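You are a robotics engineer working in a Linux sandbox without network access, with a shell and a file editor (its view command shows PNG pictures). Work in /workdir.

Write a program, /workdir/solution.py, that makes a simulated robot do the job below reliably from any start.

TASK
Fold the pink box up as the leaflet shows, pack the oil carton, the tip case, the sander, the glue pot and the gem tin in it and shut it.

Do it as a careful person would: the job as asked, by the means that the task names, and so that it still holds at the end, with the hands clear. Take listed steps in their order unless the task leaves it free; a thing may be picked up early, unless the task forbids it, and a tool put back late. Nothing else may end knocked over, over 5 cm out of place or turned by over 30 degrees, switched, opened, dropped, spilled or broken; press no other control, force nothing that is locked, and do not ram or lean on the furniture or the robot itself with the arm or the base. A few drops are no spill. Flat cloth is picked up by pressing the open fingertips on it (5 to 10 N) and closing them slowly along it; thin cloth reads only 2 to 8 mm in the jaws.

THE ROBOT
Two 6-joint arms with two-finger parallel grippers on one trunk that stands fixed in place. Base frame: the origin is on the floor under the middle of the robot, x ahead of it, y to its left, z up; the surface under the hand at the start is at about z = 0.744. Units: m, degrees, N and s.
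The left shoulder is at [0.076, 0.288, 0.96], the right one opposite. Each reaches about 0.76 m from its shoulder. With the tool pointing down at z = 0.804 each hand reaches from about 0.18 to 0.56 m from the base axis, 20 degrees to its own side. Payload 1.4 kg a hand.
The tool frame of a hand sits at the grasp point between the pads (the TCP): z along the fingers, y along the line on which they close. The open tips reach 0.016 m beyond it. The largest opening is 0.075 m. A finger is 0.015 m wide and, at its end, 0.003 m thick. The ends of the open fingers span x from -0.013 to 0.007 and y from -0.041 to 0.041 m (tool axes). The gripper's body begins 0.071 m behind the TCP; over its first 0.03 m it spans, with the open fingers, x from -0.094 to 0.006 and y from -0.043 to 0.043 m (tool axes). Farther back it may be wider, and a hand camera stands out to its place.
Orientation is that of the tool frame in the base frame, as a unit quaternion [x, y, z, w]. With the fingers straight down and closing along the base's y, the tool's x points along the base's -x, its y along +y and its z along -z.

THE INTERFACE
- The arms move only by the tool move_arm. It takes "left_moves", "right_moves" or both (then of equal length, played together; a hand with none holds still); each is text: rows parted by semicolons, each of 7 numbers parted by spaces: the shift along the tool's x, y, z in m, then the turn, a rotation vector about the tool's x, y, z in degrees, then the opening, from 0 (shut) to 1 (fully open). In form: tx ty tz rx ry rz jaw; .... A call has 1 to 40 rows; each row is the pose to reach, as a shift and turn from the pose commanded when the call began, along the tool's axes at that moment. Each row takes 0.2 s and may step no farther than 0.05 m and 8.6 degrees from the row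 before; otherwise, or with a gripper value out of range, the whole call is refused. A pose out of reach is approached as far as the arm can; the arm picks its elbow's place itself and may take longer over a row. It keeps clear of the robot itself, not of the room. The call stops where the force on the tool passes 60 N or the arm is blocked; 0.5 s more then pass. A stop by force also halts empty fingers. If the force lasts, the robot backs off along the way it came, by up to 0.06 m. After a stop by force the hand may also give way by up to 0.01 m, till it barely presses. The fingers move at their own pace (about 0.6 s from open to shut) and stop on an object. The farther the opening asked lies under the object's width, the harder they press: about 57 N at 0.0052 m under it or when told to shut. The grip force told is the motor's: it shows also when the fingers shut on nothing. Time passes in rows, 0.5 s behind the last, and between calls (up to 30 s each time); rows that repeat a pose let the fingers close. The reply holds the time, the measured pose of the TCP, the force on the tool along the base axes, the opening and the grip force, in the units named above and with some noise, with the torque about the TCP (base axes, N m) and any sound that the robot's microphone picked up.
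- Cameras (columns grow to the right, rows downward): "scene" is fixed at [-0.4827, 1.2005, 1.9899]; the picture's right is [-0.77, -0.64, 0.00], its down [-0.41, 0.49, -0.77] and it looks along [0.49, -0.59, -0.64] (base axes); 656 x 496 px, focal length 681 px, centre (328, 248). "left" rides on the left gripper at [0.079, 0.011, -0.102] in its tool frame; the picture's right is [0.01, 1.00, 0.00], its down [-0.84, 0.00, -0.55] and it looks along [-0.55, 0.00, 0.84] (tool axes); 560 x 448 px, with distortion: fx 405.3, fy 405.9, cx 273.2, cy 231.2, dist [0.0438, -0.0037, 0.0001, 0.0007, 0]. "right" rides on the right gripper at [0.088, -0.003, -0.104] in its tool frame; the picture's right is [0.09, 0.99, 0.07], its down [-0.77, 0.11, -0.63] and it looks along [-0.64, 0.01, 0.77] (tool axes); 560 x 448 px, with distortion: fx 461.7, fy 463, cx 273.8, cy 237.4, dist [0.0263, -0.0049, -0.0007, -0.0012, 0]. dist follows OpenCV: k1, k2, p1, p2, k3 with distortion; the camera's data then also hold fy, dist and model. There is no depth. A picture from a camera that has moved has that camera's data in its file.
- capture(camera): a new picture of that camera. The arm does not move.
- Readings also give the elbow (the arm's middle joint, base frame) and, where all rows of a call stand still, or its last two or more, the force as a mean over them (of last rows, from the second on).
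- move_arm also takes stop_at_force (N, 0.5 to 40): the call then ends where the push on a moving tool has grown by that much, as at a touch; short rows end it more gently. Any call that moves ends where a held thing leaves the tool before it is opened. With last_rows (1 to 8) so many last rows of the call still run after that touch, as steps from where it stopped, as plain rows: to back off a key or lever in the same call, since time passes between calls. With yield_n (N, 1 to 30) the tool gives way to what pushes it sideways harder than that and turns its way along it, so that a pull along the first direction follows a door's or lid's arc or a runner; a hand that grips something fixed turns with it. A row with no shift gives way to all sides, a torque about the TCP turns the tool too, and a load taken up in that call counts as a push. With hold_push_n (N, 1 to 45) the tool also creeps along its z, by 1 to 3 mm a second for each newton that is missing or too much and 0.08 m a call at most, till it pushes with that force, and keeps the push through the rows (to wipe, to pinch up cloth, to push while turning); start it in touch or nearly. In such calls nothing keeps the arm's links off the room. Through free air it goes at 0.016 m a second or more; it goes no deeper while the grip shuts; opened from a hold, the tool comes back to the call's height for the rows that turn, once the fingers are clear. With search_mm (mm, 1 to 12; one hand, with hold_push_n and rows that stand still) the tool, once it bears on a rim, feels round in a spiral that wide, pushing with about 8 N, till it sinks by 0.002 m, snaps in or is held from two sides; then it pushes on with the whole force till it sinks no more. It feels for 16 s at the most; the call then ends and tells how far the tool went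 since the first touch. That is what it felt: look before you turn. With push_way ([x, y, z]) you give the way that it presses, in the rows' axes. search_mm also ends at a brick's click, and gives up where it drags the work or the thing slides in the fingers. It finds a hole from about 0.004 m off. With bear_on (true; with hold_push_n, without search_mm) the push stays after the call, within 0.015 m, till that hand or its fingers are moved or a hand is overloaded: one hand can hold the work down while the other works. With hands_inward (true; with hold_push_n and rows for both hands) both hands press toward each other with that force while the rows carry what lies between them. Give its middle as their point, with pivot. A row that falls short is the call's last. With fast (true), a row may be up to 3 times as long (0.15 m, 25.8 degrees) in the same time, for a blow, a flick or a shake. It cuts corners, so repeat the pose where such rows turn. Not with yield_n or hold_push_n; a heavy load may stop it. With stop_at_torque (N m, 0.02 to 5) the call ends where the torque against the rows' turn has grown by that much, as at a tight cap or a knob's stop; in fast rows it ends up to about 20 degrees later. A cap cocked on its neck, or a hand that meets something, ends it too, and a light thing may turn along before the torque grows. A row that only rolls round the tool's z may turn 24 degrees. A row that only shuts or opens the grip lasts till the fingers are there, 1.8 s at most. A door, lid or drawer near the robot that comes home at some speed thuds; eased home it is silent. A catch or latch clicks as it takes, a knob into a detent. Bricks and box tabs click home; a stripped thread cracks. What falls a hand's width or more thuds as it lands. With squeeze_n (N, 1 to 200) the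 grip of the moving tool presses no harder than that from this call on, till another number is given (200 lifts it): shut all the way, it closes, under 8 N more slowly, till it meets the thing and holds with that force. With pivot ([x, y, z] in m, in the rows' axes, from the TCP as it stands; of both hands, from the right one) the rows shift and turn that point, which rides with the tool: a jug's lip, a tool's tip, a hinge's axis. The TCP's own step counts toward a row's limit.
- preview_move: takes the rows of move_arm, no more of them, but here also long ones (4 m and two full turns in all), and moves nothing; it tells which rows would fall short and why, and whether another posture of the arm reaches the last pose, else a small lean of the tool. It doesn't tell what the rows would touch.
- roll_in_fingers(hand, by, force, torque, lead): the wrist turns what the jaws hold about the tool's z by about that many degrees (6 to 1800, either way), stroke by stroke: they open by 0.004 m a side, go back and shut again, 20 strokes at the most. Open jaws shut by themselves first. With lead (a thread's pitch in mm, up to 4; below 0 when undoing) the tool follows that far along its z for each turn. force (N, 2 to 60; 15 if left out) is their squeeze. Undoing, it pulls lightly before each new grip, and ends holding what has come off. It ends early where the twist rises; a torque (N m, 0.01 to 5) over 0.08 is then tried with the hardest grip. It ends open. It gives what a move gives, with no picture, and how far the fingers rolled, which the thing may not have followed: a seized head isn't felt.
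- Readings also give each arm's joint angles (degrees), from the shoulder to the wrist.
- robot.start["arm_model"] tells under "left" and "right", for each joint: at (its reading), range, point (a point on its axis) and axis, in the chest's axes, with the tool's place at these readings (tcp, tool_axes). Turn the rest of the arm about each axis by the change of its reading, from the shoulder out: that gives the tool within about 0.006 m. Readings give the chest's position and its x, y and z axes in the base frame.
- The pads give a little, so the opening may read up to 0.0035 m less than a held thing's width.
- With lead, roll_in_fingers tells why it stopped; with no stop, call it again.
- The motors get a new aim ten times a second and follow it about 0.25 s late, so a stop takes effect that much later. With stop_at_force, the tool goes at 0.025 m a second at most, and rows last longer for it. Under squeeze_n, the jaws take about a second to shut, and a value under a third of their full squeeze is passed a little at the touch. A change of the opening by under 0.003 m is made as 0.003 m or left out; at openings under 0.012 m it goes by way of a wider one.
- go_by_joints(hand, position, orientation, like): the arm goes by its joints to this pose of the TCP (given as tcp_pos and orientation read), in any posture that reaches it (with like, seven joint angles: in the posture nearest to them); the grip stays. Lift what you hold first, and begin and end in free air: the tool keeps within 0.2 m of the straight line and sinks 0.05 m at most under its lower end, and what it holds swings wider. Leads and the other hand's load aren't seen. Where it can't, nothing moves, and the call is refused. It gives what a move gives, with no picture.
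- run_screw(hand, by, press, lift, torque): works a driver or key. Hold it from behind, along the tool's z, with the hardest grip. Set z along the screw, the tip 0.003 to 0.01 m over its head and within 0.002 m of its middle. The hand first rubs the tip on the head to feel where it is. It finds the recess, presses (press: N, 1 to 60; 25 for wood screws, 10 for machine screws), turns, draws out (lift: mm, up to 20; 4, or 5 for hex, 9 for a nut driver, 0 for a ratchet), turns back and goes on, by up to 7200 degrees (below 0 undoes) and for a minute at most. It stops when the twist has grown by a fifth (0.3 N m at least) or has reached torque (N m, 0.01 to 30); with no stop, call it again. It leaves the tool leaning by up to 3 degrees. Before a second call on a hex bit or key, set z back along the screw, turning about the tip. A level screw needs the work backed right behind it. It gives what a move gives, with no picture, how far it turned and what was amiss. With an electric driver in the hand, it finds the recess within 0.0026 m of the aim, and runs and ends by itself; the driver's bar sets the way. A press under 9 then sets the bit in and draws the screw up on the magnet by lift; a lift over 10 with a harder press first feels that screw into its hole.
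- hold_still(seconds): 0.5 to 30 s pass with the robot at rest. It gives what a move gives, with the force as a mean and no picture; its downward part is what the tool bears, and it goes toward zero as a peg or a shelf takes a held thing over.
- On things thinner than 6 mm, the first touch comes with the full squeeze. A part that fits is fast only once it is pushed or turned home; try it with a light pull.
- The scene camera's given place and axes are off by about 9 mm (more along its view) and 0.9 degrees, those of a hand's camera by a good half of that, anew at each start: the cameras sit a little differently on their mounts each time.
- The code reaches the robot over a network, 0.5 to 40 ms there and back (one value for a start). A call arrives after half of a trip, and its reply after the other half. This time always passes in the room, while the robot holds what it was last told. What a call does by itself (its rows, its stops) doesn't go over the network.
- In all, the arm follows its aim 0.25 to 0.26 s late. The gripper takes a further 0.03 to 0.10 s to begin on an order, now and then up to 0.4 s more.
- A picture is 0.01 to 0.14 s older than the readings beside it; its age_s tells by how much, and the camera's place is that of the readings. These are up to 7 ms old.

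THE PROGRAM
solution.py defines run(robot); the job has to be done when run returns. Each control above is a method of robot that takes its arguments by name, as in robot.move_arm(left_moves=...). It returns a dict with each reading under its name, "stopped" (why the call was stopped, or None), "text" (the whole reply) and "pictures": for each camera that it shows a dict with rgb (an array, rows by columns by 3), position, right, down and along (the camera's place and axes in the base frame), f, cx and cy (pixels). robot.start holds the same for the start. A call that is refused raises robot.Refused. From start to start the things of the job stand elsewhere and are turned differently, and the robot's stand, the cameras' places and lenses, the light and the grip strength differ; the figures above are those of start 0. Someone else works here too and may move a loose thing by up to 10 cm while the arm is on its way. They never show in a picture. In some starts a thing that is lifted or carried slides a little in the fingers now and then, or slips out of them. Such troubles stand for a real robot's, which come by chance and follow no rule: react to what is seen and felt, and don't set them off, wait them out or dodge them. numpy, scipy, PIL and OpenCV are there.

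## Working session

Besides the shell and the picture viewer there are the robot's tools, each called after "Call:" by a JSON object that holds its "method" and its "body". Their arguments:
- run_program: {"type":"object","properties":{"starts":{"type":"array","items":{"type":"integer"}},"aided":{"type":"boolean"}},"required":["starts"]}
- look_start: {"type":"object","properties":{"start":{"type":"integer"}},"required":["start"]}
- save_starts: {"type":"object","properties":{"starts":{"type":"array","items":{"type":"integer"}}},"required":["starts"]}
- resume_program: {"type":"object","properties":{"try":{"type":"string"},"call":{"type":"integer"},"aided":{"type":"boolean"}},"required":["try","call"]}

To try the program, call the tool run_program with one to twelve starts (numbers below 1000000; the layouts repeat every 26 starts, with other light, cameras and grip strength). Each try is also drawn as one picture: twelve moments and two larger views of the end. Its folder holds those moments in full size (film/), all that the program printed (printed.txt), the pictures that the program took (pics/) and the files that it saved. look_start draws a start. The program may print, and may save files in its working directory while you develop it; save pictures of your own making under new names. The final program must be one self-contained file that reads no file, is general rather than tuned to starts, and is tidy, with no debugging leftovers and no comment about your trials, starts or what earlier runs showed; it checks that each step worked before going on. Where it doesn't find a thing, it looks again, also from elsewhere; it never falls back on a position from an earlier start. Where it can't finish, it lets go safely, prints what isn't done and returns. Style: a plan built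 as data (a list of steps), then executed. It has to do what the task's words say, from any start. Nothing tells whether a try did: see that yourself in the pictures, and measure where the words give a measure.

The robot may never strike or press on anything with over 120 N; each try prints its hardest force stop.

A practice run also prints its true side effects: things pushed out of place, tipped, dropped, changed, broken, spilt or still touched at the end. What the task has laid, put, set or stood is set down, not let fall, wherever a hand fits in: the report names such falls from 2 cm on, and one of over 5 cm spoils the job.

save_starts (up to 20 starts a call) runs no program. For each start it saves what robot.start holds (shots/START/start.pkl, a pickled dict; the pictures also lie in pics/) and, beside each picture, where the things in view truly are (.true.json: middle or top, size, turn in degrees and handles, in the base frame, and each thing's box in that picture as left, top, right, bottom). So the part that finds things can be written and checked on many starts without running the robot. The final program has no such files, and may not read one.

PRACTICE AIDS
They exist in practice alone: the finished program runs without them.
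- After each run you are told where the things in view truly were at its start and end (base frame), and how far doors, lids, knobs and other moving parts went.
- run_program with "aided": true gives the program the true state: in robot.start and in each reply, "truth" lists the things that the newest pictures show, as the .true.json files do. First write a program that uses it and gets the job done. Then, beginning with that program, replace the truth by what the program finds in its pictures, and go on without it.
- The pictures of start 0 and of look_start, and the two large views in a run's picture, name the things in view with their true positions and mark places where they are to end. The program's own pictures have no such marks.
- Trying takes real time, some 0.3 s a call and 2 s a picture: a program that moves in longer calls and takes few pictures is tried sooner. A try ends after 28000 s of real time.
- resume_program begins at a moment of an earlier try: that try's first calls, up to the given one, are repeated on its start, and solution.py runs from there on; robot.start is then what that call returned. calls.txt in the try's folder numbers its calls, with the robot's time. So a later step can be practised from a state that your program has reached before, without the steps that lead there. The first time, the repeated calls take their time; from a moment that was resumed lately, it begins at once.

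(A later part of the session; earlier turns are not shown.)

View /workdir/tmp/b.png

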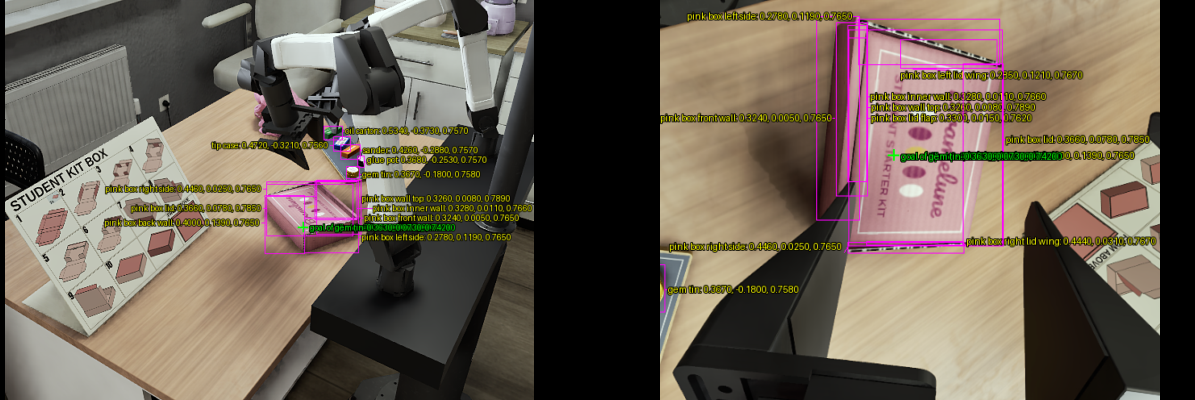

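```bash
cd /workdir && wc -l src/* && cat src/a_head.py src/b_arm.py src/c_rig.py
```

```text
   66 src/a_head.py
  109 src/b_arm.py
  176 src/c_rig.py
  135 src/d_box.py
  145 src/e_plan.py
  102 src/f_view.py
  165 src/g_eyes.py
  157 src/h_find.py
  162 src/i_strokes.py
  132 src/j_job.py
  294 src/k_fold.py
   73 src/m_shut.py
   44 src/z_run.py
 1760 total
"""Fold the pink mailer box as its leaflet shows, pack the five goods and shut the lid."""
import re
from contextlib import contextmanager, suppress
from copy import copy
from dataclasses import dataclass, field, replace
from functools import cached_property, partial
from itertools import islice, repeat

import cv2
import numpy as np
from scipy.linalg import block_diag
from scipy.ndimage import map_coordinates
from scipy.optimize import approx_fprime, least_squares
from scipy.spatial.transform import Rotation

HANDS = ("left", "right")
OTHER = {"left": "right", "right": "left"}
SIGN = {"left": 1, "right": -1}
X, Y, Z = np.eye(3)
DOWN = np.diag([-1.0, 1.0, -1.0])
TIP = np.array([-0.003, 0.0, 0.016])  # middle of the fingertips, tool axes
OPENING = 0.075
TABLE = 0.744  # nominal height; the cameras measure it


class Failed(Exception):
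    """A step could not be brought to its end."""


def rot(axis, degrees):
    """Rotation matrix about a unit axis; an array of angles gives a stack of them."""
    a = np.radians(np.asarray(degrees, float))[..., None, None]
    k = np.cross(np.eye(3), axis)
    return np.eye(3) + np.sin(a) * k + (1 - np.cos(a)) * (k @ k)


def rotvec(matrix):
    return Rotation.from_matrix(matrix).as_rotvec()


def unrotvec(vector):
    return Rotation.from_rotvec(vector).as_matrix()


def unit(vectors):
    return vectors / (np.linalg.norm(vectors, axis=-1, keepdims=True) + 1e-12)


def grid(*ranges):
    """Every combination of the ranges' values, as one flat array for each range."""
    return [values.ravel() for values in np.meshgrid(*ranges, indexing="ij")]


def wrap(degrees, period=360):
    return (degrees + period / 2) % period - period / 2


def heading(vector):
    return np.degrees(np.arctan2(vector[1], vector[0]))


def attitude(azimuth, tilt, roll=0):
    """Tool axes with the fingers tilted from straight down toward an azimuth, then rolled."""
    return rot(Z, azimuth) @ rot(Y, -np.asarray(tilt)) @ rot(Z, roll) @ DOWN


class Arm:
    """Kinematics and joint springs of one arm."""

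    JOINTS = [0, 1, 3, 4, 5, 6]
    SQUARE = np.array([0.0, 0.0, 90.0, 0.0, 90.0, 0.0])  # upper arm upright, the rest level
    STIFFNESS = np.array([80.0, 80.0, 80.0, 10.0, 10.0, 10.0])  # N m / rad

    # Balls (mm) that fill a finger (tool x, z, radius), the gripper (tool x, y, z, radius)
    # and the arm (link, ahead of and above the wrist in the square posture, radius).
    FINGER = np.array([(2, 13, 3), (-7, 13, 3), (2, 0, 4), (-16, 0, 4), (0, -14, 6), (-26, -14, 6),
                       (-2, -29, 8), (-20, -29, 8), (-38, -29, 8), (-5, -44, 11), (-30, -44, 11),
                       (-58, -46, 11), (-82, -56, 11)]) / 1000
    GRIPPER = np.array([(x, y, -66, 18) for x in (-8, -42, -76) for y in (-28, 28)]
                       + [(-44, 0, z, 31) for z in (-95, -130, -165)]
                       + [(20, 0, -110, 10), (50, 0, -110, 10), (90, 0, -113, 22)]) / 1000
    LINKS = [(3, 74, 55, 38), (3, 30, 40, 28), (2, 0, 0, 40), (2, -60, 0, 32), (2, -110, 0, 32),
             (2, -160, 0, 32), (2, -210, -10, 40), (2, -245, -60, 60)]
    RADII = np.r_[FINGER[:, 2], FINGER[:, 2], GRIPPER[:, 3], np.array(LINKS)[:, 3] / 1000]
    FINGERS = 2 * len(FINGER)
    GROUPS = np.split(np.arange(len(RADII)), [13, 26, 32, 35, 38, 41])  # balls that make one convex part

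    def __init__(self, start, hand):
        model = start["arm_model"][hand]
        chest, origin = np.array(start["chest axes"]), np.array(start["chest position"])
        self.shift = np.zeros(3)  # where the arm truly stands, from where the model has it
        self.zero = np.array(model["at"])[self.JOINTS]
        self.limits = np.array(model["range"])[self.JOINTS]
        self.points = np.array(model["point"])[self.JOINTS] @ chest + origin
        axes = np.array(model["axis"])[self.JOINTS] @ chest
        self.axes = axes / np.linalg.norm(axes, axis=1)[:, None]
        self.tcp = np.array(model["tcp"]) @ chest + origin
        self.tool = unrotvec(rotvec((np.array(model["tool_axes"]) @ chest).T))
        links, shifts = self.links(self.SQUARE)
        self.tcp, self.tool = self.forward(self.SQUARE)
        self.points = np.einsum("kij,kj->ki", links, self.points) + shifts
        self.axes = np.round(np.einsum("kij,kj->ki", links, self.axes))
        self.zero = self.SQUARE

    def links(self, q):
        """Turn and shift of each link from where it is in the square posture."""
        turn, shift, turns, shifts = np.eye(3), self.shift, [], []
        for k, (point, axis) in enumerate(zip(self.points, self.axes)):
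            after = turn @ rot(axis, q[..., k] - self.zero[k])
            turn, shift = after, shift + (turn - after) @ point
            turns.append(turn)
            shifts.append(shift)
        return np.stack(turns, -3), np.stack(shifts, -2)

    def forward(self, q):
        turns, shifts = self.links(q)
        return turns[..., 5, :, :] @ self.tcp + shifts[..., 5, :], turns[..., 5, :, :] @ self.tool

    def inverse(self, tcp, axes):
        """Joint angles for a pose, and the room (degrees) left to the joints' ends."""
        base, shoulder, elbow, wrist, knuckle, flange = self.points
        centre = np.array([knuckle[0], flange[1], flange[2]])
        hand = axes @ self.tool.T
        w = tcp + hand @ (centre - self.tcp) - base - self.shift
        yaw = np.degrees(np.arctan2(w[..., 1], w[..., 0]))
        hand = rot(Z, -yaw) @ hand
        pitch = np.arctan2(-hand[..., 2, 0], hand[..., 0, 0])
        swing = np.degrees(np.arcsin(np.clip(hand[..., 1, 0], -1, 1)))
        rest = rot(Z, -swing) @ rot(Y, -np.degrees(pitch)) @ hand
        roll = np.degrees(np.arctan2(rest[..., 2, 1], rest[..., 1, 1]))
        fore, last = elbow - wrist, centre[0] - wrist[0]
        a, b = elbow[2] - shoulder[2], np.hypot(fore[0], fore[2])
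        out = np.hypot(w[..., 0], w[..., 1]) - last * np.cos(pitch) - (shoulder - base)[0]
        up = w[..., 2] + last * np.sin(pitch) - (shoulder - base)[2]
        cosine = (out ** 2 + up ** 2 - a * a - b * b) / (2 * a * b)
        bend = np.arccos(np.clip(cosine, -1, 1))
        q1 = np.degrees(np.arctan2(out, up) - np.arctan2(b * np.sin(bend), a + b * np.cos(bend)))
        q2 = np.degrees(bend + np.arctan2(-fore[2], -fore[0]))
        q = np.stack([yaw * self.axes[0, 2], q1, q2, np.degrees(pitch) - q1 - q2 + 90,
                      90 + swing * self.axes[4, 2], roll * self.axes[5, 0]], -1)
        room = np.minimum(q - self.limits[:, 0], self.limits[:, 1] - q).min(-1)
        return q, np.minimum(room, np.degrees(bend) - 15 - 100 * np.maximum(cosine - 1, 0))

    def hinges(self, q):
        """Axis of each joint and a point on it."""
        turns, shifts = self.links(q)
        return (np.einsum("...kij,kj->...ki", turns, self.axes),
                np.einsum("...kij,kj->...ki", turns, self.points) + shifts)

    def strain(self, q, point, force):
        """How far (degrees) the joints' aims must lead for the point to push with this force."""
        axes, points = self.hinges(q)
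        torque = np.einsum("...ki,...i->...k", np.cross(axes, point[..., None, :] - points), force)
        return np.degrees(torque / self.STIFFNESS)

    def sag(self, q):
        """How far (degrees) the hand's weight bends the joints beyond their readings."""
        tcp, axes = self.forward(q)
        return 0.085 * self.strain(q, tcp + axes @ [-0.03, 0, -0.12], -13 * Z)

    def led(self, aim):
        """Joint angles to command for an aim, with some lead to spare."""
        q = self.inverse(*aim.pose)[0]
        return np.clip(q + self.strain(q, aim.at, 1.1 * aim.force), self.limits[:, 0] + 0.5, self.limits[:, 1] - 0.5)

    def balls(self, q, jaw):
        """Middles of the balls that fill fingers, gripper and forearm."""
        turns, shifts = self.links(q)
        x, z, radius = self.FINGER.T
        hand = np.vstack([np.c_[x, side * (jaw * OPENING / 2 + radius - 0.001), z] for side in (1, -1)]
                         + [self.GRIPPER[:, :3]]) @ self.tool.T + self.tcp
        parts = [(5, hand)] + [(k, self.points[3] + np.array([[ahead, 0, above]]) / 1000)
                               for k, ahead, above, _ in self.LINKS]
        return np.concatenate([points @ np.swapaxes(turns[..., k, :, :], -1, -2) + shifts[..., k, None, :]
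                               for k, points in parts], -2)
@dataclass
class Aim:
    """Where a point of the tool is to be, and the force with which it is to push there.

    While a move is being chosen, places and axes are stacks: one entry for each candidate."""

    at: np.ndarray
    axes: np.ndarray
    jaw: float = 0.0
    force: np.ndarray = field(default_factory=lambda: np.zeros(3))
    point: np.ndarray = field(default_factory=TIP.copy)

    def about(self, point):
        return replace(self, at=self.at + self.axes @ (point - self.point), point=point)

    def shifted(self, by):
        return replace(self, at=self.at + by, force=np.zeros(3))

    def carried(self, old, new):
        """The same aim at a box that has since been moved."""
        turn = rot(Z, new.turn - old.turn)
        return replace(self, at=new.origin + (self.at - old.origin) @ turn.T, axes=turn @ self.axes)

    def pick(self, index):
        return replace(self, at=self.at[index] if self.at.ndim > 1 else self.at, axes=self.axes[index])

    @property
    def pose(self):
        return self.at - self.axes @ self.point, self.axes


class Rig:
    """Both arms, commanded by aims in the base frame."""

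    FRICTION = np.array([0.1, 0.5, 0.25, 0.3, 0.2, 0.3])  # degrees by which a joint trails

    def __init__(self, robot):
        self.robot, self.reply = robot, robot.start
        self.arm = {h: Arm(robot.start, h) for h in HANDS}
        self.offset = {h: np.zeros(6) for h in HANDS}  # true joint angles less their readings
        self.sent = {h: self.reading(h) for h in HANDS}
        self.lead = {h: np.zeros(6) for h in HANDS}
        self.aim = {h: Aim(self.where(h), self.axes(h), 1.0) for h in HANDS}
        self.squeeze, self.clicks = 200, 0

    def reading(self, hand):
        return (np.array(self.reply[hand + "_tcp_pos"]),
                Rotation.from_quat(self.reply[hand + "_orientation"]).as_matrix())

    def joints(self, hand):
        arm, (tcp, axes) = self.arm[hand], self.reading(hand)
        q = arm.inverse(tcp + arm.shift, axes)[0]
        return q + arm.sag(q)

    def axes(self, hand):
        return self.arm[hand].forward(self.joints(hand) + self.offset[hand])[1]

    def where(self, hand, point=TIP):
        tcp, axes = self.arm[hand].forward(self.joints(hand) + self.offset[hand])
        return tcp + axes @ point

    def gap(self, hand):
        return self.reply[hand + "_gripper_width"]

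    def course(self, hand, first, last, rows):
        """Poses to command on the straight way between two aims."""
        arm, first = self.arm[hand], first.about(last.point)
        s = np.linspace(0, 1, rows + 1)[:, None]
        at = first.at + s * (last.at - first.at)
        axes = first.axes @ unrotvec(s * rotvec(first.axes.T @ last.axes))
        q = arm.inverse(at - axes @ last.point, axes)[0]
        return self.command(hand, q, arm.strain(q, at, first.force + s * (last.force - first.force)),
                            first.jaw + s[:, 0] * (last.jaw - first.jaw))

    def command(self, hand, q, strain, jaws):
        """Poses to command so that the joints, soft and with friction, pass through these angles."""
        steps, q = np.diff(q, axis=0), (q + strain)[1:]
        for k, step in enumerate(steps):
            self.lead[hand] = np.clip(self.lead[hand] + 2 * step, -self.FRICTION, self.FRICTION)
            q[k] += self.lead[hand]
        return list(zip(*self.commanded(hand, q), jaws[1:]))

    def commanded(self, hand, q):
        """The pose to ask for, so that the joints' aims are truly these angles."""
        arm = self.arm[hand]
        q = q - arm.sag(q) - self.offset[hand]
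        tcp, axes = arm.forward(np.clip(q, arm.limits[:, 0] + 0.5, arm.limits[:, 1] - 0.5))
        return tcp - arm.shift, axes

    def travel(self, route, aims):
        """Take the arms through rows of joint angles (left, then right) to these aims."""
        poses = {h: self.command(h, route[:, HANDS.index(h)], 0, [a.jaw] * len(route)) for h, a in aims.items()}
        self.aim.update(aims)
        self.send(poses)

    def move(self, aims, speed=0.08, rows=1):
        """Take each hand through its aim or list of aims, in at least so many rows for each."""
        ways = {h: a if isinstance(a, list) else [a] for h, a in aims.items()}
        poses = {h: [] for h in ways}
        for k in range(max(map(len, ways.values()))):
            ends = {h: way[min(k, len(way) - 1)] for h, way in ways.items()}
            need = [rows]
            for h, end in ends.items():
                now = self.aim[h].about(end.point)
                need += [np.linalg.norm(end.at - now.at) / (0.2 * speed),
                         np.degrees(np.linalg.norm(rotvec(now.axes.T @ end.axes))) / 7.5,
                         np.linalg.norm(end.force - now.force) / 5]
            for h, end in ends.items():
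                poses[h] += self.course(h, self.aim[h], end, int(np.ceil(max(need))))
                self.aim[h] = end
        self.send(poses)

    def spell(self, hand, poses):
        """Rows of text for poses; the rotation vectors run on smoothly beyond half a turn."""
        (origin, axes), last, rows = self.sent[hand], np.zeros(3), []
        for place, turned, jaw in poses:
            turn = np.degrees(rotvec(axes.T @ turned))
            last = min(turn, turn - 360 * turn / max(np.linalg.norm(turn), 1e-9), key=lambda t: np.linalg.norm(t - last))
            rows.append(" ".join(f"{v:.5f}" for v in (*(place - origin) @ axes, *last, jaw)))
        return "; ".join(rows)

    def allows(self, route, ways):
        """Whether the robot's own check lets the arms take this route and then these ways."""
        moves = {}
        for h, way in ways.items():
            q = [*route[np.linspace(0, len(route) - 1, 7).astype(int)[1:], HANDS.index(h)],
                 *(self.arm[h].led(aim) for aim in way[::1 + len(way) // 35])]
            moves[h + "_moves"] = self.spell(h, [(*self.commanded(h, row), way[0].jaw) for row in q])
        try:
            return "fall short" not in self.robot.preview_move(**moves)["text"]
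        except self.robot.Refused:
            return False

    def send(self, poses):
        """Play commanded poses, split so that no row and no call is too long."""
        count = max(map(len, poses.values()))
        rows, before = [], dict(self.sent)
        for row in zip(*(poses.get(h, [(*self.sent[h], self.aim[h].jaw)] * count) for h in HANDS)):
            row = dict(zip(HANDS, row))
            steps = {h: (p - before[h][0], rotvec(before[h][1].T @ r)) for h, (p, r, _) in row.items()}
            parts = 1 + int(max(max(np.linalg.norm(d) / 0.049, np.degrees(np.linalg.norm(t)) / 8.4)
                                for d, t in steps.values()))
            for s in np.arange(1, parts + 1) / parts:
                rows.append({h: (before[h][0] + s * d, before[h][1] @ unrotvec(s * t), row[h][2])
                             for h, (d, t) in steps.items()})
            before = row
        for k in range(0, len(rows), 40):
            moves = {h + "_moves": self.spell(h, [row[h] for row in rows[k:k + 40]]) for h in HANDS}
            self.reply = self.robot.move_arm(**moves, squeeze_n=self.squeeze)
            self.sent = {h: pose[:2] for h, pose in rows[k:k + 40][-1].items()}
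            self.clicks += self.reply["text"].count("click")
            if self.reply["stopped"] or "out of reach" in self.reply["text"]:
                return self.carry_on(rows[k:])

    def carry_on(self, rows):
        """After a call that ended early: go on if only the card has left the fingers."""
        why = self.reply["stopped"] or "a pose was out of reach"
        harmless = re.search(r"row (\d+).*left the tool", why)
        self.sent = {h: self.reading(h) for h in HANDS}
        if not harmless:
            self.relax()
            raise Failed(why)
        self.send({h: [row[h] for row in rows[int(harmless[1]) - 1:]] for h in HANDS})

    def relax(self):
        """Command both hands to where they are."""
        for h in HANDS:
            self.sent[h] = self.reading(h)
            self.aim[h] = Aim(self.where(h), self.axes(h), min(self.gap(h) / OPENING, 1))
            with suppress(self.robot.Refused):
                self.reply = self.robot.go_by_joints(
                    hand=h, position=self.reply[h + "_tcp_pos"], orientation=self.reply[h + "_orientation"],
                    like=self.reply[h + "_joint angles"])

    def wait(self, seconds):
        self.reply = self.robot.hold_still(seconds=seconds)
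```

```bash
cd /workdir && cat src/d_box.py src/e_plan.py
```

```text
def mirrored(outline):
    return [(u, -v) for u, v in outline[::-1]]


def make_panels():
    """The blank's panels: parent, a point of the crease, the way out from it, and the outline.

    Flat coordinates: u toward the lid, v to the left, from the middle of the floor."""
    across = {
        "floor": (None, 0, 1, [(76.7, 96.5), (-76.5, 96.5)]),
        "front wall": ("floor", -76.5, -1, [(-76.5, 96.5), (-124.5, 96.5)]),
        "wall top": ("front wall", -124.5, -1, [(-124.5, 94.5), (-131.2, 94.5)]),
        "inner wall": ("wall top", -131.2, -1, [(-131.2, 94), (-179, 92), (-179, 70), (-182, 68),
                                                (-182, 39), (-179, 37)]),
        "back wall": ("floor", 76.7, 1, [(125, 96.5), (76.7, 96.5)]),
        "lid": ("back wall", 125, 1, [(268, 93), (125, 93)]),
        "flap": ("lid", 268, 1, [(306, 75.5), (268, 86)]),
    }
    panels = {name: (parent, u * X, way * X, half + mirrored(half))
              for name, (parent, u, way, half) in across.items()}
    paired = {
        "side": ("floor", 96.5 * Y, Y, [(73.3, 96.5), (73.3, 145), (-73.3, 145), (-73.3, 96.5)]),
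        "front ear": ("side", -73.3 * X, -X, [(-73.3, 99.5), (-73.3, 143), (-116, 143), (-134, 133), (-134, 99.5)]),
        "back ear": ("side", 73.3 * X, X, [(128, 99.5), (128, 132.5), (110, 143), (73.3, 143), (73.3, 99.5)]),
        "wing": ("lid", 93 * Y, Y, [(260, 93), (244, 131.5), (174, 131.5), (150, 119.5), (135, 107), (130, 93)]),
    }
    for hand, sign in SIGN.items():
        flip = np.array([1, sign, 1])
        for name, (parent, crease, way, outline) in paired.items():
            panels[f"{hand} {name}"] = (f"{hand} {parent}" if parent in paired else parent, crease * flip,
                                        way * flip, outline if sign > 0 else mirrored(outline))
    return {name: Panel(parent, crease / 1000, way, np.pad(outline, ((0, 0), (0, 1))) / 1000)
            for name, (parent, crease, way, outline) in panels.items()}


@dataclass
class Panel:
    parent: str
    crease: np.ndarray
    way: np.ndarray
    outline: np.ndarray

    @cached_property
    def hinge(self):
        return np.cross(self.way, Z)

    @cached_property
    def border(self):
        """Points along the outline, and the way out of the panel at each."""
        points, ways = [], []
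        for a, b in zip(self.outline, np.roll(self.outline, -1, 0)):
            count = int(np.linalg.norm(b - a) / 0.005)
            points += [a + (b - a) * (k + 0.5) / count for k in range(count)]
            ways += [unit(np.cross(b - a, Z))] * count
        return np.array(points), np.array(ways)


def cut_edges(name):
    """Both ends of each of a panel's edges that is no crease, and the way out of the panel there."""
    ends = np.stack([PANELS[name].outline, np.roll(PANELS[name].outline, -1, 0)], 1)
    for other, panel in PANELS.items():
        if name in (other, panel.parent):
            ends = ends[np.abs((ends - panel.crease) @ panel.way).max(1) > 0.001]
    return ends, np.cross(ends[:, 1] - ends[:, 0], Z)


PANELS = make_panels()
CUTS = {name: cut_edges(name) for name in PANELS}
CARD = 0.003


@dataclass
class Block:
    """A cuboid, given by a frame and two opposite corners in it."""

    turn: np.ndarray
    shift: np.ndarray
    low: np.ndarray
    high: np.ndarray

    def distance(self, points):
        local = self.turn.T @ points.reshape(-1, 3).T - (self.shift @ self.turn + (self.low + self.high) / 2)[:, None]
        beyond = np.maximum(np.abs(local) - (self.high - self.low)[:, None] / 2, 0)
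        return np.sqrt((beyond * beyond).sum(0)).reshape(points.shape[:-1])


@dataclass
class Box:
    """Where the box lies (middle of its floor, heading of the lid) and how far each crease is folded."""

    origin: np.ndarray
    turn: float
    angles: dict = field(default_factory=lambda: dict.fromkeys(PANELS, 0.0))

    def folded(self, angles):
        return replace(self, angles={**self.angles, **angles})

    @cached_property
    def frames(self):
        """Turn and shift that take each panel's flat coordinates to the base frame."""
        frames = {"floor": (rot(Z, self.turn), self.origin)}
        for name, panel in list(PANELS.items())[1:]:
            turn, shift = frames[panel.parent]
            after = turn @ cv2.Rodrigues(panel.hinge * np.radians(self.angles[name]))[0]
            frames[name] = after, shift + (turn - after) @ panel.crease
        return frames

    def frame(self, name):
        return self.frames[name]

    def nudged(self, by, names):
        """The box shifted along x and y, turned, and folded further at the named creases."""
        return Box(self.origin + [by[0], by[1], 0], self.turn + by[2],
                   {**self.angles, **{name: self.angles[name] + more for name, more in zip(names, by[3:])}})

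    def possible(self, names):
        return all(-8 < self.angles[name] < (93 if name in ("front wall", "back wall") else 110) for name in names)

    def moved(self, x, y, turn):
        return replace(self, origin=np.array([x, y, self.origin[2]]), turn=turn)

    @cached_property
    def rim(self):
        """Points along all its edges."""
        return np.vstack([self.place(name, panel.border[0][::3]) for name, panel in PANELS.items()])

    def place(self, name, flat):
        turn, shift = self.frame(name)
        return np.asarray(flat) @ turn.T + shift

    def slab(self, name):
        outline = PANELS[name].outline
        return Block(*self.frame(name), outline.min(0) - CARD / 2 * Z, outline.max(0) + CARD / 2 * Z)


@dataclass
class Stroke:
    """Candidates for one hand's way: its aims, what each candidate costs, and the panels it may touch."""

    hand: str
    aims: list
    cost: np.ndarray
    touches: tuple = ()
    margin: float = 0.0  # room to leave beyond the usual


def shortfall(room, wanted):
    """Penalty that is 0 with the wanted room, 1 with none, and grows fast beyond."""
    lack = np.maximum(1 - room / wanted, 0)
    return lack ** 2 + 4 * np.maximum(lack - 0.8, 0)


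class Planner:
    """Chooses poses and routes that keep the arms clear of each other, the box and the room."""

    BODY = [Block(np.eye(3), np.zeros(3), np.array(low), np.array(high)) for low, high in (
        ((-0.13, -0.4, 0.86), (0.14, 0.4, 0.93)), ((-0.08, -0.08, 0), (0.08, 0.08, 1.8)),
        ((0, 0.25, 0.92), (0.17, 0.35, 1.05)), ((0, -0.35, 0.92), (0.17, -0.25, 1.05)))]
    USABLE = 6.0  # highest cost of a way that may be taken
    WANTED = np.where(np.arange(len(Arm.RADII)) < Arm.FINGERS, 0.008, 0.02)

    def __init__(self, rig):
        self.rig, self.obstacles, self.table = rig, {}, TABLE
        self.random = np.random.default_rng(0)

    def clearance(self, balls, box, touches=()):
        """Free room around each ball."""
        room = balls[..., 2] - self.table
        for name in touches:
            room = np.minimum(room, (box.slab(name) if name in PANELS else self.obstacles[name]).distance(balls))
        if touches:
            room[..., Arm.RADII < 0.009] = 1
        for block in (*self.BODY, *(b for n, b in self.obstacles.items() if n not in touches),
                      *(box.slab(name) for name in PANELS if name not in touches)):
            room = np.minimum(room, block.distance(balls))
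        return room - Arm.RADII

    @staticmethod
    def gap(first, second):
        """Least room between two arms' balls."""
        big = (Arm.RADII > 0.007) | (Arm.RADII < 0.0035)
        a, b, radii = first[..., big, :], second[..., big, :], Arm.RADII[big]
        squares = (a * a).sum(-1)[..., None] + (b * b).sum(-1)[..., None, :] - 2 * a @ np.swapaxes(b, -1, -2)
        return (np.sqrt(np.abs(squares)) - radii[:, None] - radii).min((-1, -2))

    def rate(self, stroke, boxes, keep):
        """The best candidates of a stroke: index, cost, and the balls as they stand and as commanded."""
        arm = self.rig.arm[stroke.hand]
        q, room = map(np.array, zip(*(arm.inverse(*aim.pose) for aim in stroke.aims)))
        cost = stroke.cost + shortfall(room.min(0), 10) + (((q[0] - self.rig.joints(stroke.hand)) / 500) ** 2).sum(1)
        best = np.argsort(cost + 0.3 * self.random.random(len(cost)))[:np.clip((cost < cost.min() + 2).sum(), keep, 800)]
        cost, worst, balls = cost[best], 0, []
        for joints, aim, box in zip(q[:, best], (aim.pick(best) for aim in stroke.aims), boxes):
            led = joints + arm.strain(joints, aim.at, aim.force) - self.rig.offset[stroke.hand]
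            balls.append([arm.balls(joints, aim.jaw), arm.balls(led, aim.jaw) - arm.shift])
            ends = np.minimum(led - arm.limits[:, 0], arm.limits[:, 1] - led).min(-1)
            body = np.min([block.distance(balls[-1][1]) - Arm.RADII for block in self.BODY], (0, 2))
            near = shortfall(self.clearance(balls[-1][0], box, stroke.touches), self.WANTED + stroke.margin).max(-1)
            worst = np.maximum(worst, near + shortfall(ends, 4) + shortfall(body, 0.03))
        order = np.argsort(cost + worst)[:keep]
        return best[order], (cost + worst)[order], np.moveaxis(np.array(balls, np.float32), 2, 0)[order]

    def ranking(self, boxes, strokes):
        """Costs and ways of the usable pairs of two strokes' candidates, the best first."""
        index, cost, balls = self.rate(strokes[0], boxes, 12)
        if cost[0] > self.USABLE:
            return
        others, extra, beside = self.rate(strokes[1], boxes, 120)
        total, checked = cost[:, None] + extra + 0.15, set()
        while total.min() < self.USABLE:
            i, k = np.unravel_index(total.argmin(), total.shape)
            if i in checked:
                yield total[i, k], {s.hand: [aim.pick(n) for aim in s.aims] for s, n in zip(strokes, (index[i], others[k]))}
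                total[i] = total[:, k] = np.inf
            else:
                total[i] += shortfall(self.gap(balls[i], beside).min(1), np.array([0.035, 0.025])).max(-1) - 0.15
                checked.add(i)

    def crowding(self, box, poses, front):
        """Penalty for the box at poses (x, y, heading) near other things or over the table's edge."""
        places = np.concatenate([poses[..., :2], np.full_like(poses[..., :1], box.origin[2])], -1)
        rim = (box.rim - box.origin) @ rot(Z, box.turn - poses[..., 2]) + places[..., None, :]
        room = np.min([block.distance(rim).min(-1) for block in self.obstacles.values()], 0)
        return shortfall(room, 0.03) + shortfall(poses[..., 0] - front - 0.04, 0.03)

    def path(self, box, goal, front):
        """States of the box on a free way over the table, and how much worse that is than its ends."""
        ends = np.array([[*b.origin[:2], b.turn] for b in (box, goal)])
        s = np.linspace(0, 1, 9)[:, None]
        bulges = np.c_[tuple(grid((0, -0.03, 0.03, -0.06), (0, -0.03, 0.03), (0, -12, 12)))]
        poses = ends[0] + s * (ends[1] - ends[0]) + 4 * s * (1 - s) * bulges[:, None]
        bad = self.crowding(box, poses, front)
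        price = bad.max(1) - bad[:, [0, -1]].max(1)
        best = np.argmin(price + np.abs(bulges) @ [2, 2, 0.005])
        return [box.moved(*pose) for pose in poses[best]], price[best]

    def stations(self, box, wish, front):
        """Free places for the box, spreading out from the wished one."""
        poses = np.c_[tuple(grid(np.arange(0.3, 0.53, 0.02), np.arange(0, 0.31, 0.02), range(-60, 81, 10)))]
        bad, scale = self.crowding(box, poses, front), np.array([0.04, 0.07, 20])
        score = np.linalg.norm((poses - wish) / scale, axis=1) + 4 * bad + 100 * (bad > 0.7)
        for _ in range(16):
            best = np.argmin(score)
            if score[best] < 100 and self.path(box, box.moved(*poses[best]), front)[1] < 1.5:
                yield box.moved(*poses[best])
            score += 3 * np.exp(-(((poses - poses[best]) / scale) ** 2).sum(1))

    def route(self, aims, box):
        """Rows of joint angles that take the hands to these aims through free air."""
        rig = self.rig
        ends = np.array([[rig.arm[h].inverse(*a.get(h, rig.aim[h]).pose)[0] for h in HANDS] for a in ({}, aims)])
        moving = np.array([[h in aims] for h in HANDS])

        def curve(bulges, count):
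            s = np.linspace(0, 1, count)[:, None, None]
            bulge = (1 - s) * bulges[:, :1] + s * bulges[:, 1:]
            return ends[0] + s * (ends[1] - ends[0]) + 4 * s * (1 - s) * bulge

        def price(bulges):
            q = curve(bulges, 26)
            balls = [rig.arm[h].balls(q[:, :, k], max(rig.aim[h].jaw, aims.get(h, rig.aim[h]).jaw))
                     for k, h in enumerate(HANDS)]
            bad = shortfall(self.gap(*balls), 0.04)
            for k, h in enumerate(HANDS):
                if h in aims:
                    low, high = rig.arm[h].limits.T
                    bad += shortfall(np.minimum(q[:, :, k] - low, high - q[:, :, k]).min(-1), 5)
                    bad += shortfall(self.clearance(balls[k], box).min(-1), 0.025)
            return np.maximum(bad - bad[:, [0, -1]].max(1, keepdims=True), 0).sum(1)

        best, spread = np.zeros((1, 2, 2, 6)), 16
        for _ in range(6 if price(best)[0] > 0.02 else 0):
            tries = best + spread * moving * self.random.normal(size=(60, 2, 2, 6)) * np.linspace(0, 1, 60)[:, None, None, None]
            best, spread = tries[[np.argmin(price(tries) + (tries ** 2).sum((1, 2, 3)) / 2e4)]], spread * 0.8
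        fine = curve(best, 200)[0]
        way = np.r_[0, np.cumsum((np.abs(np.diff(fine, axis=0)) / [6, 7, 7, 8, 8, 8]).max((1, 2)))]
        eased = (1 - np.cos(np.linspace(0, np.pi, int(way[-1] * 1.2) + 4))) / 2
        return fine[np.minimum(np.searchsorted(way, eased * way[-1]), 199)], price(best)[0]
```

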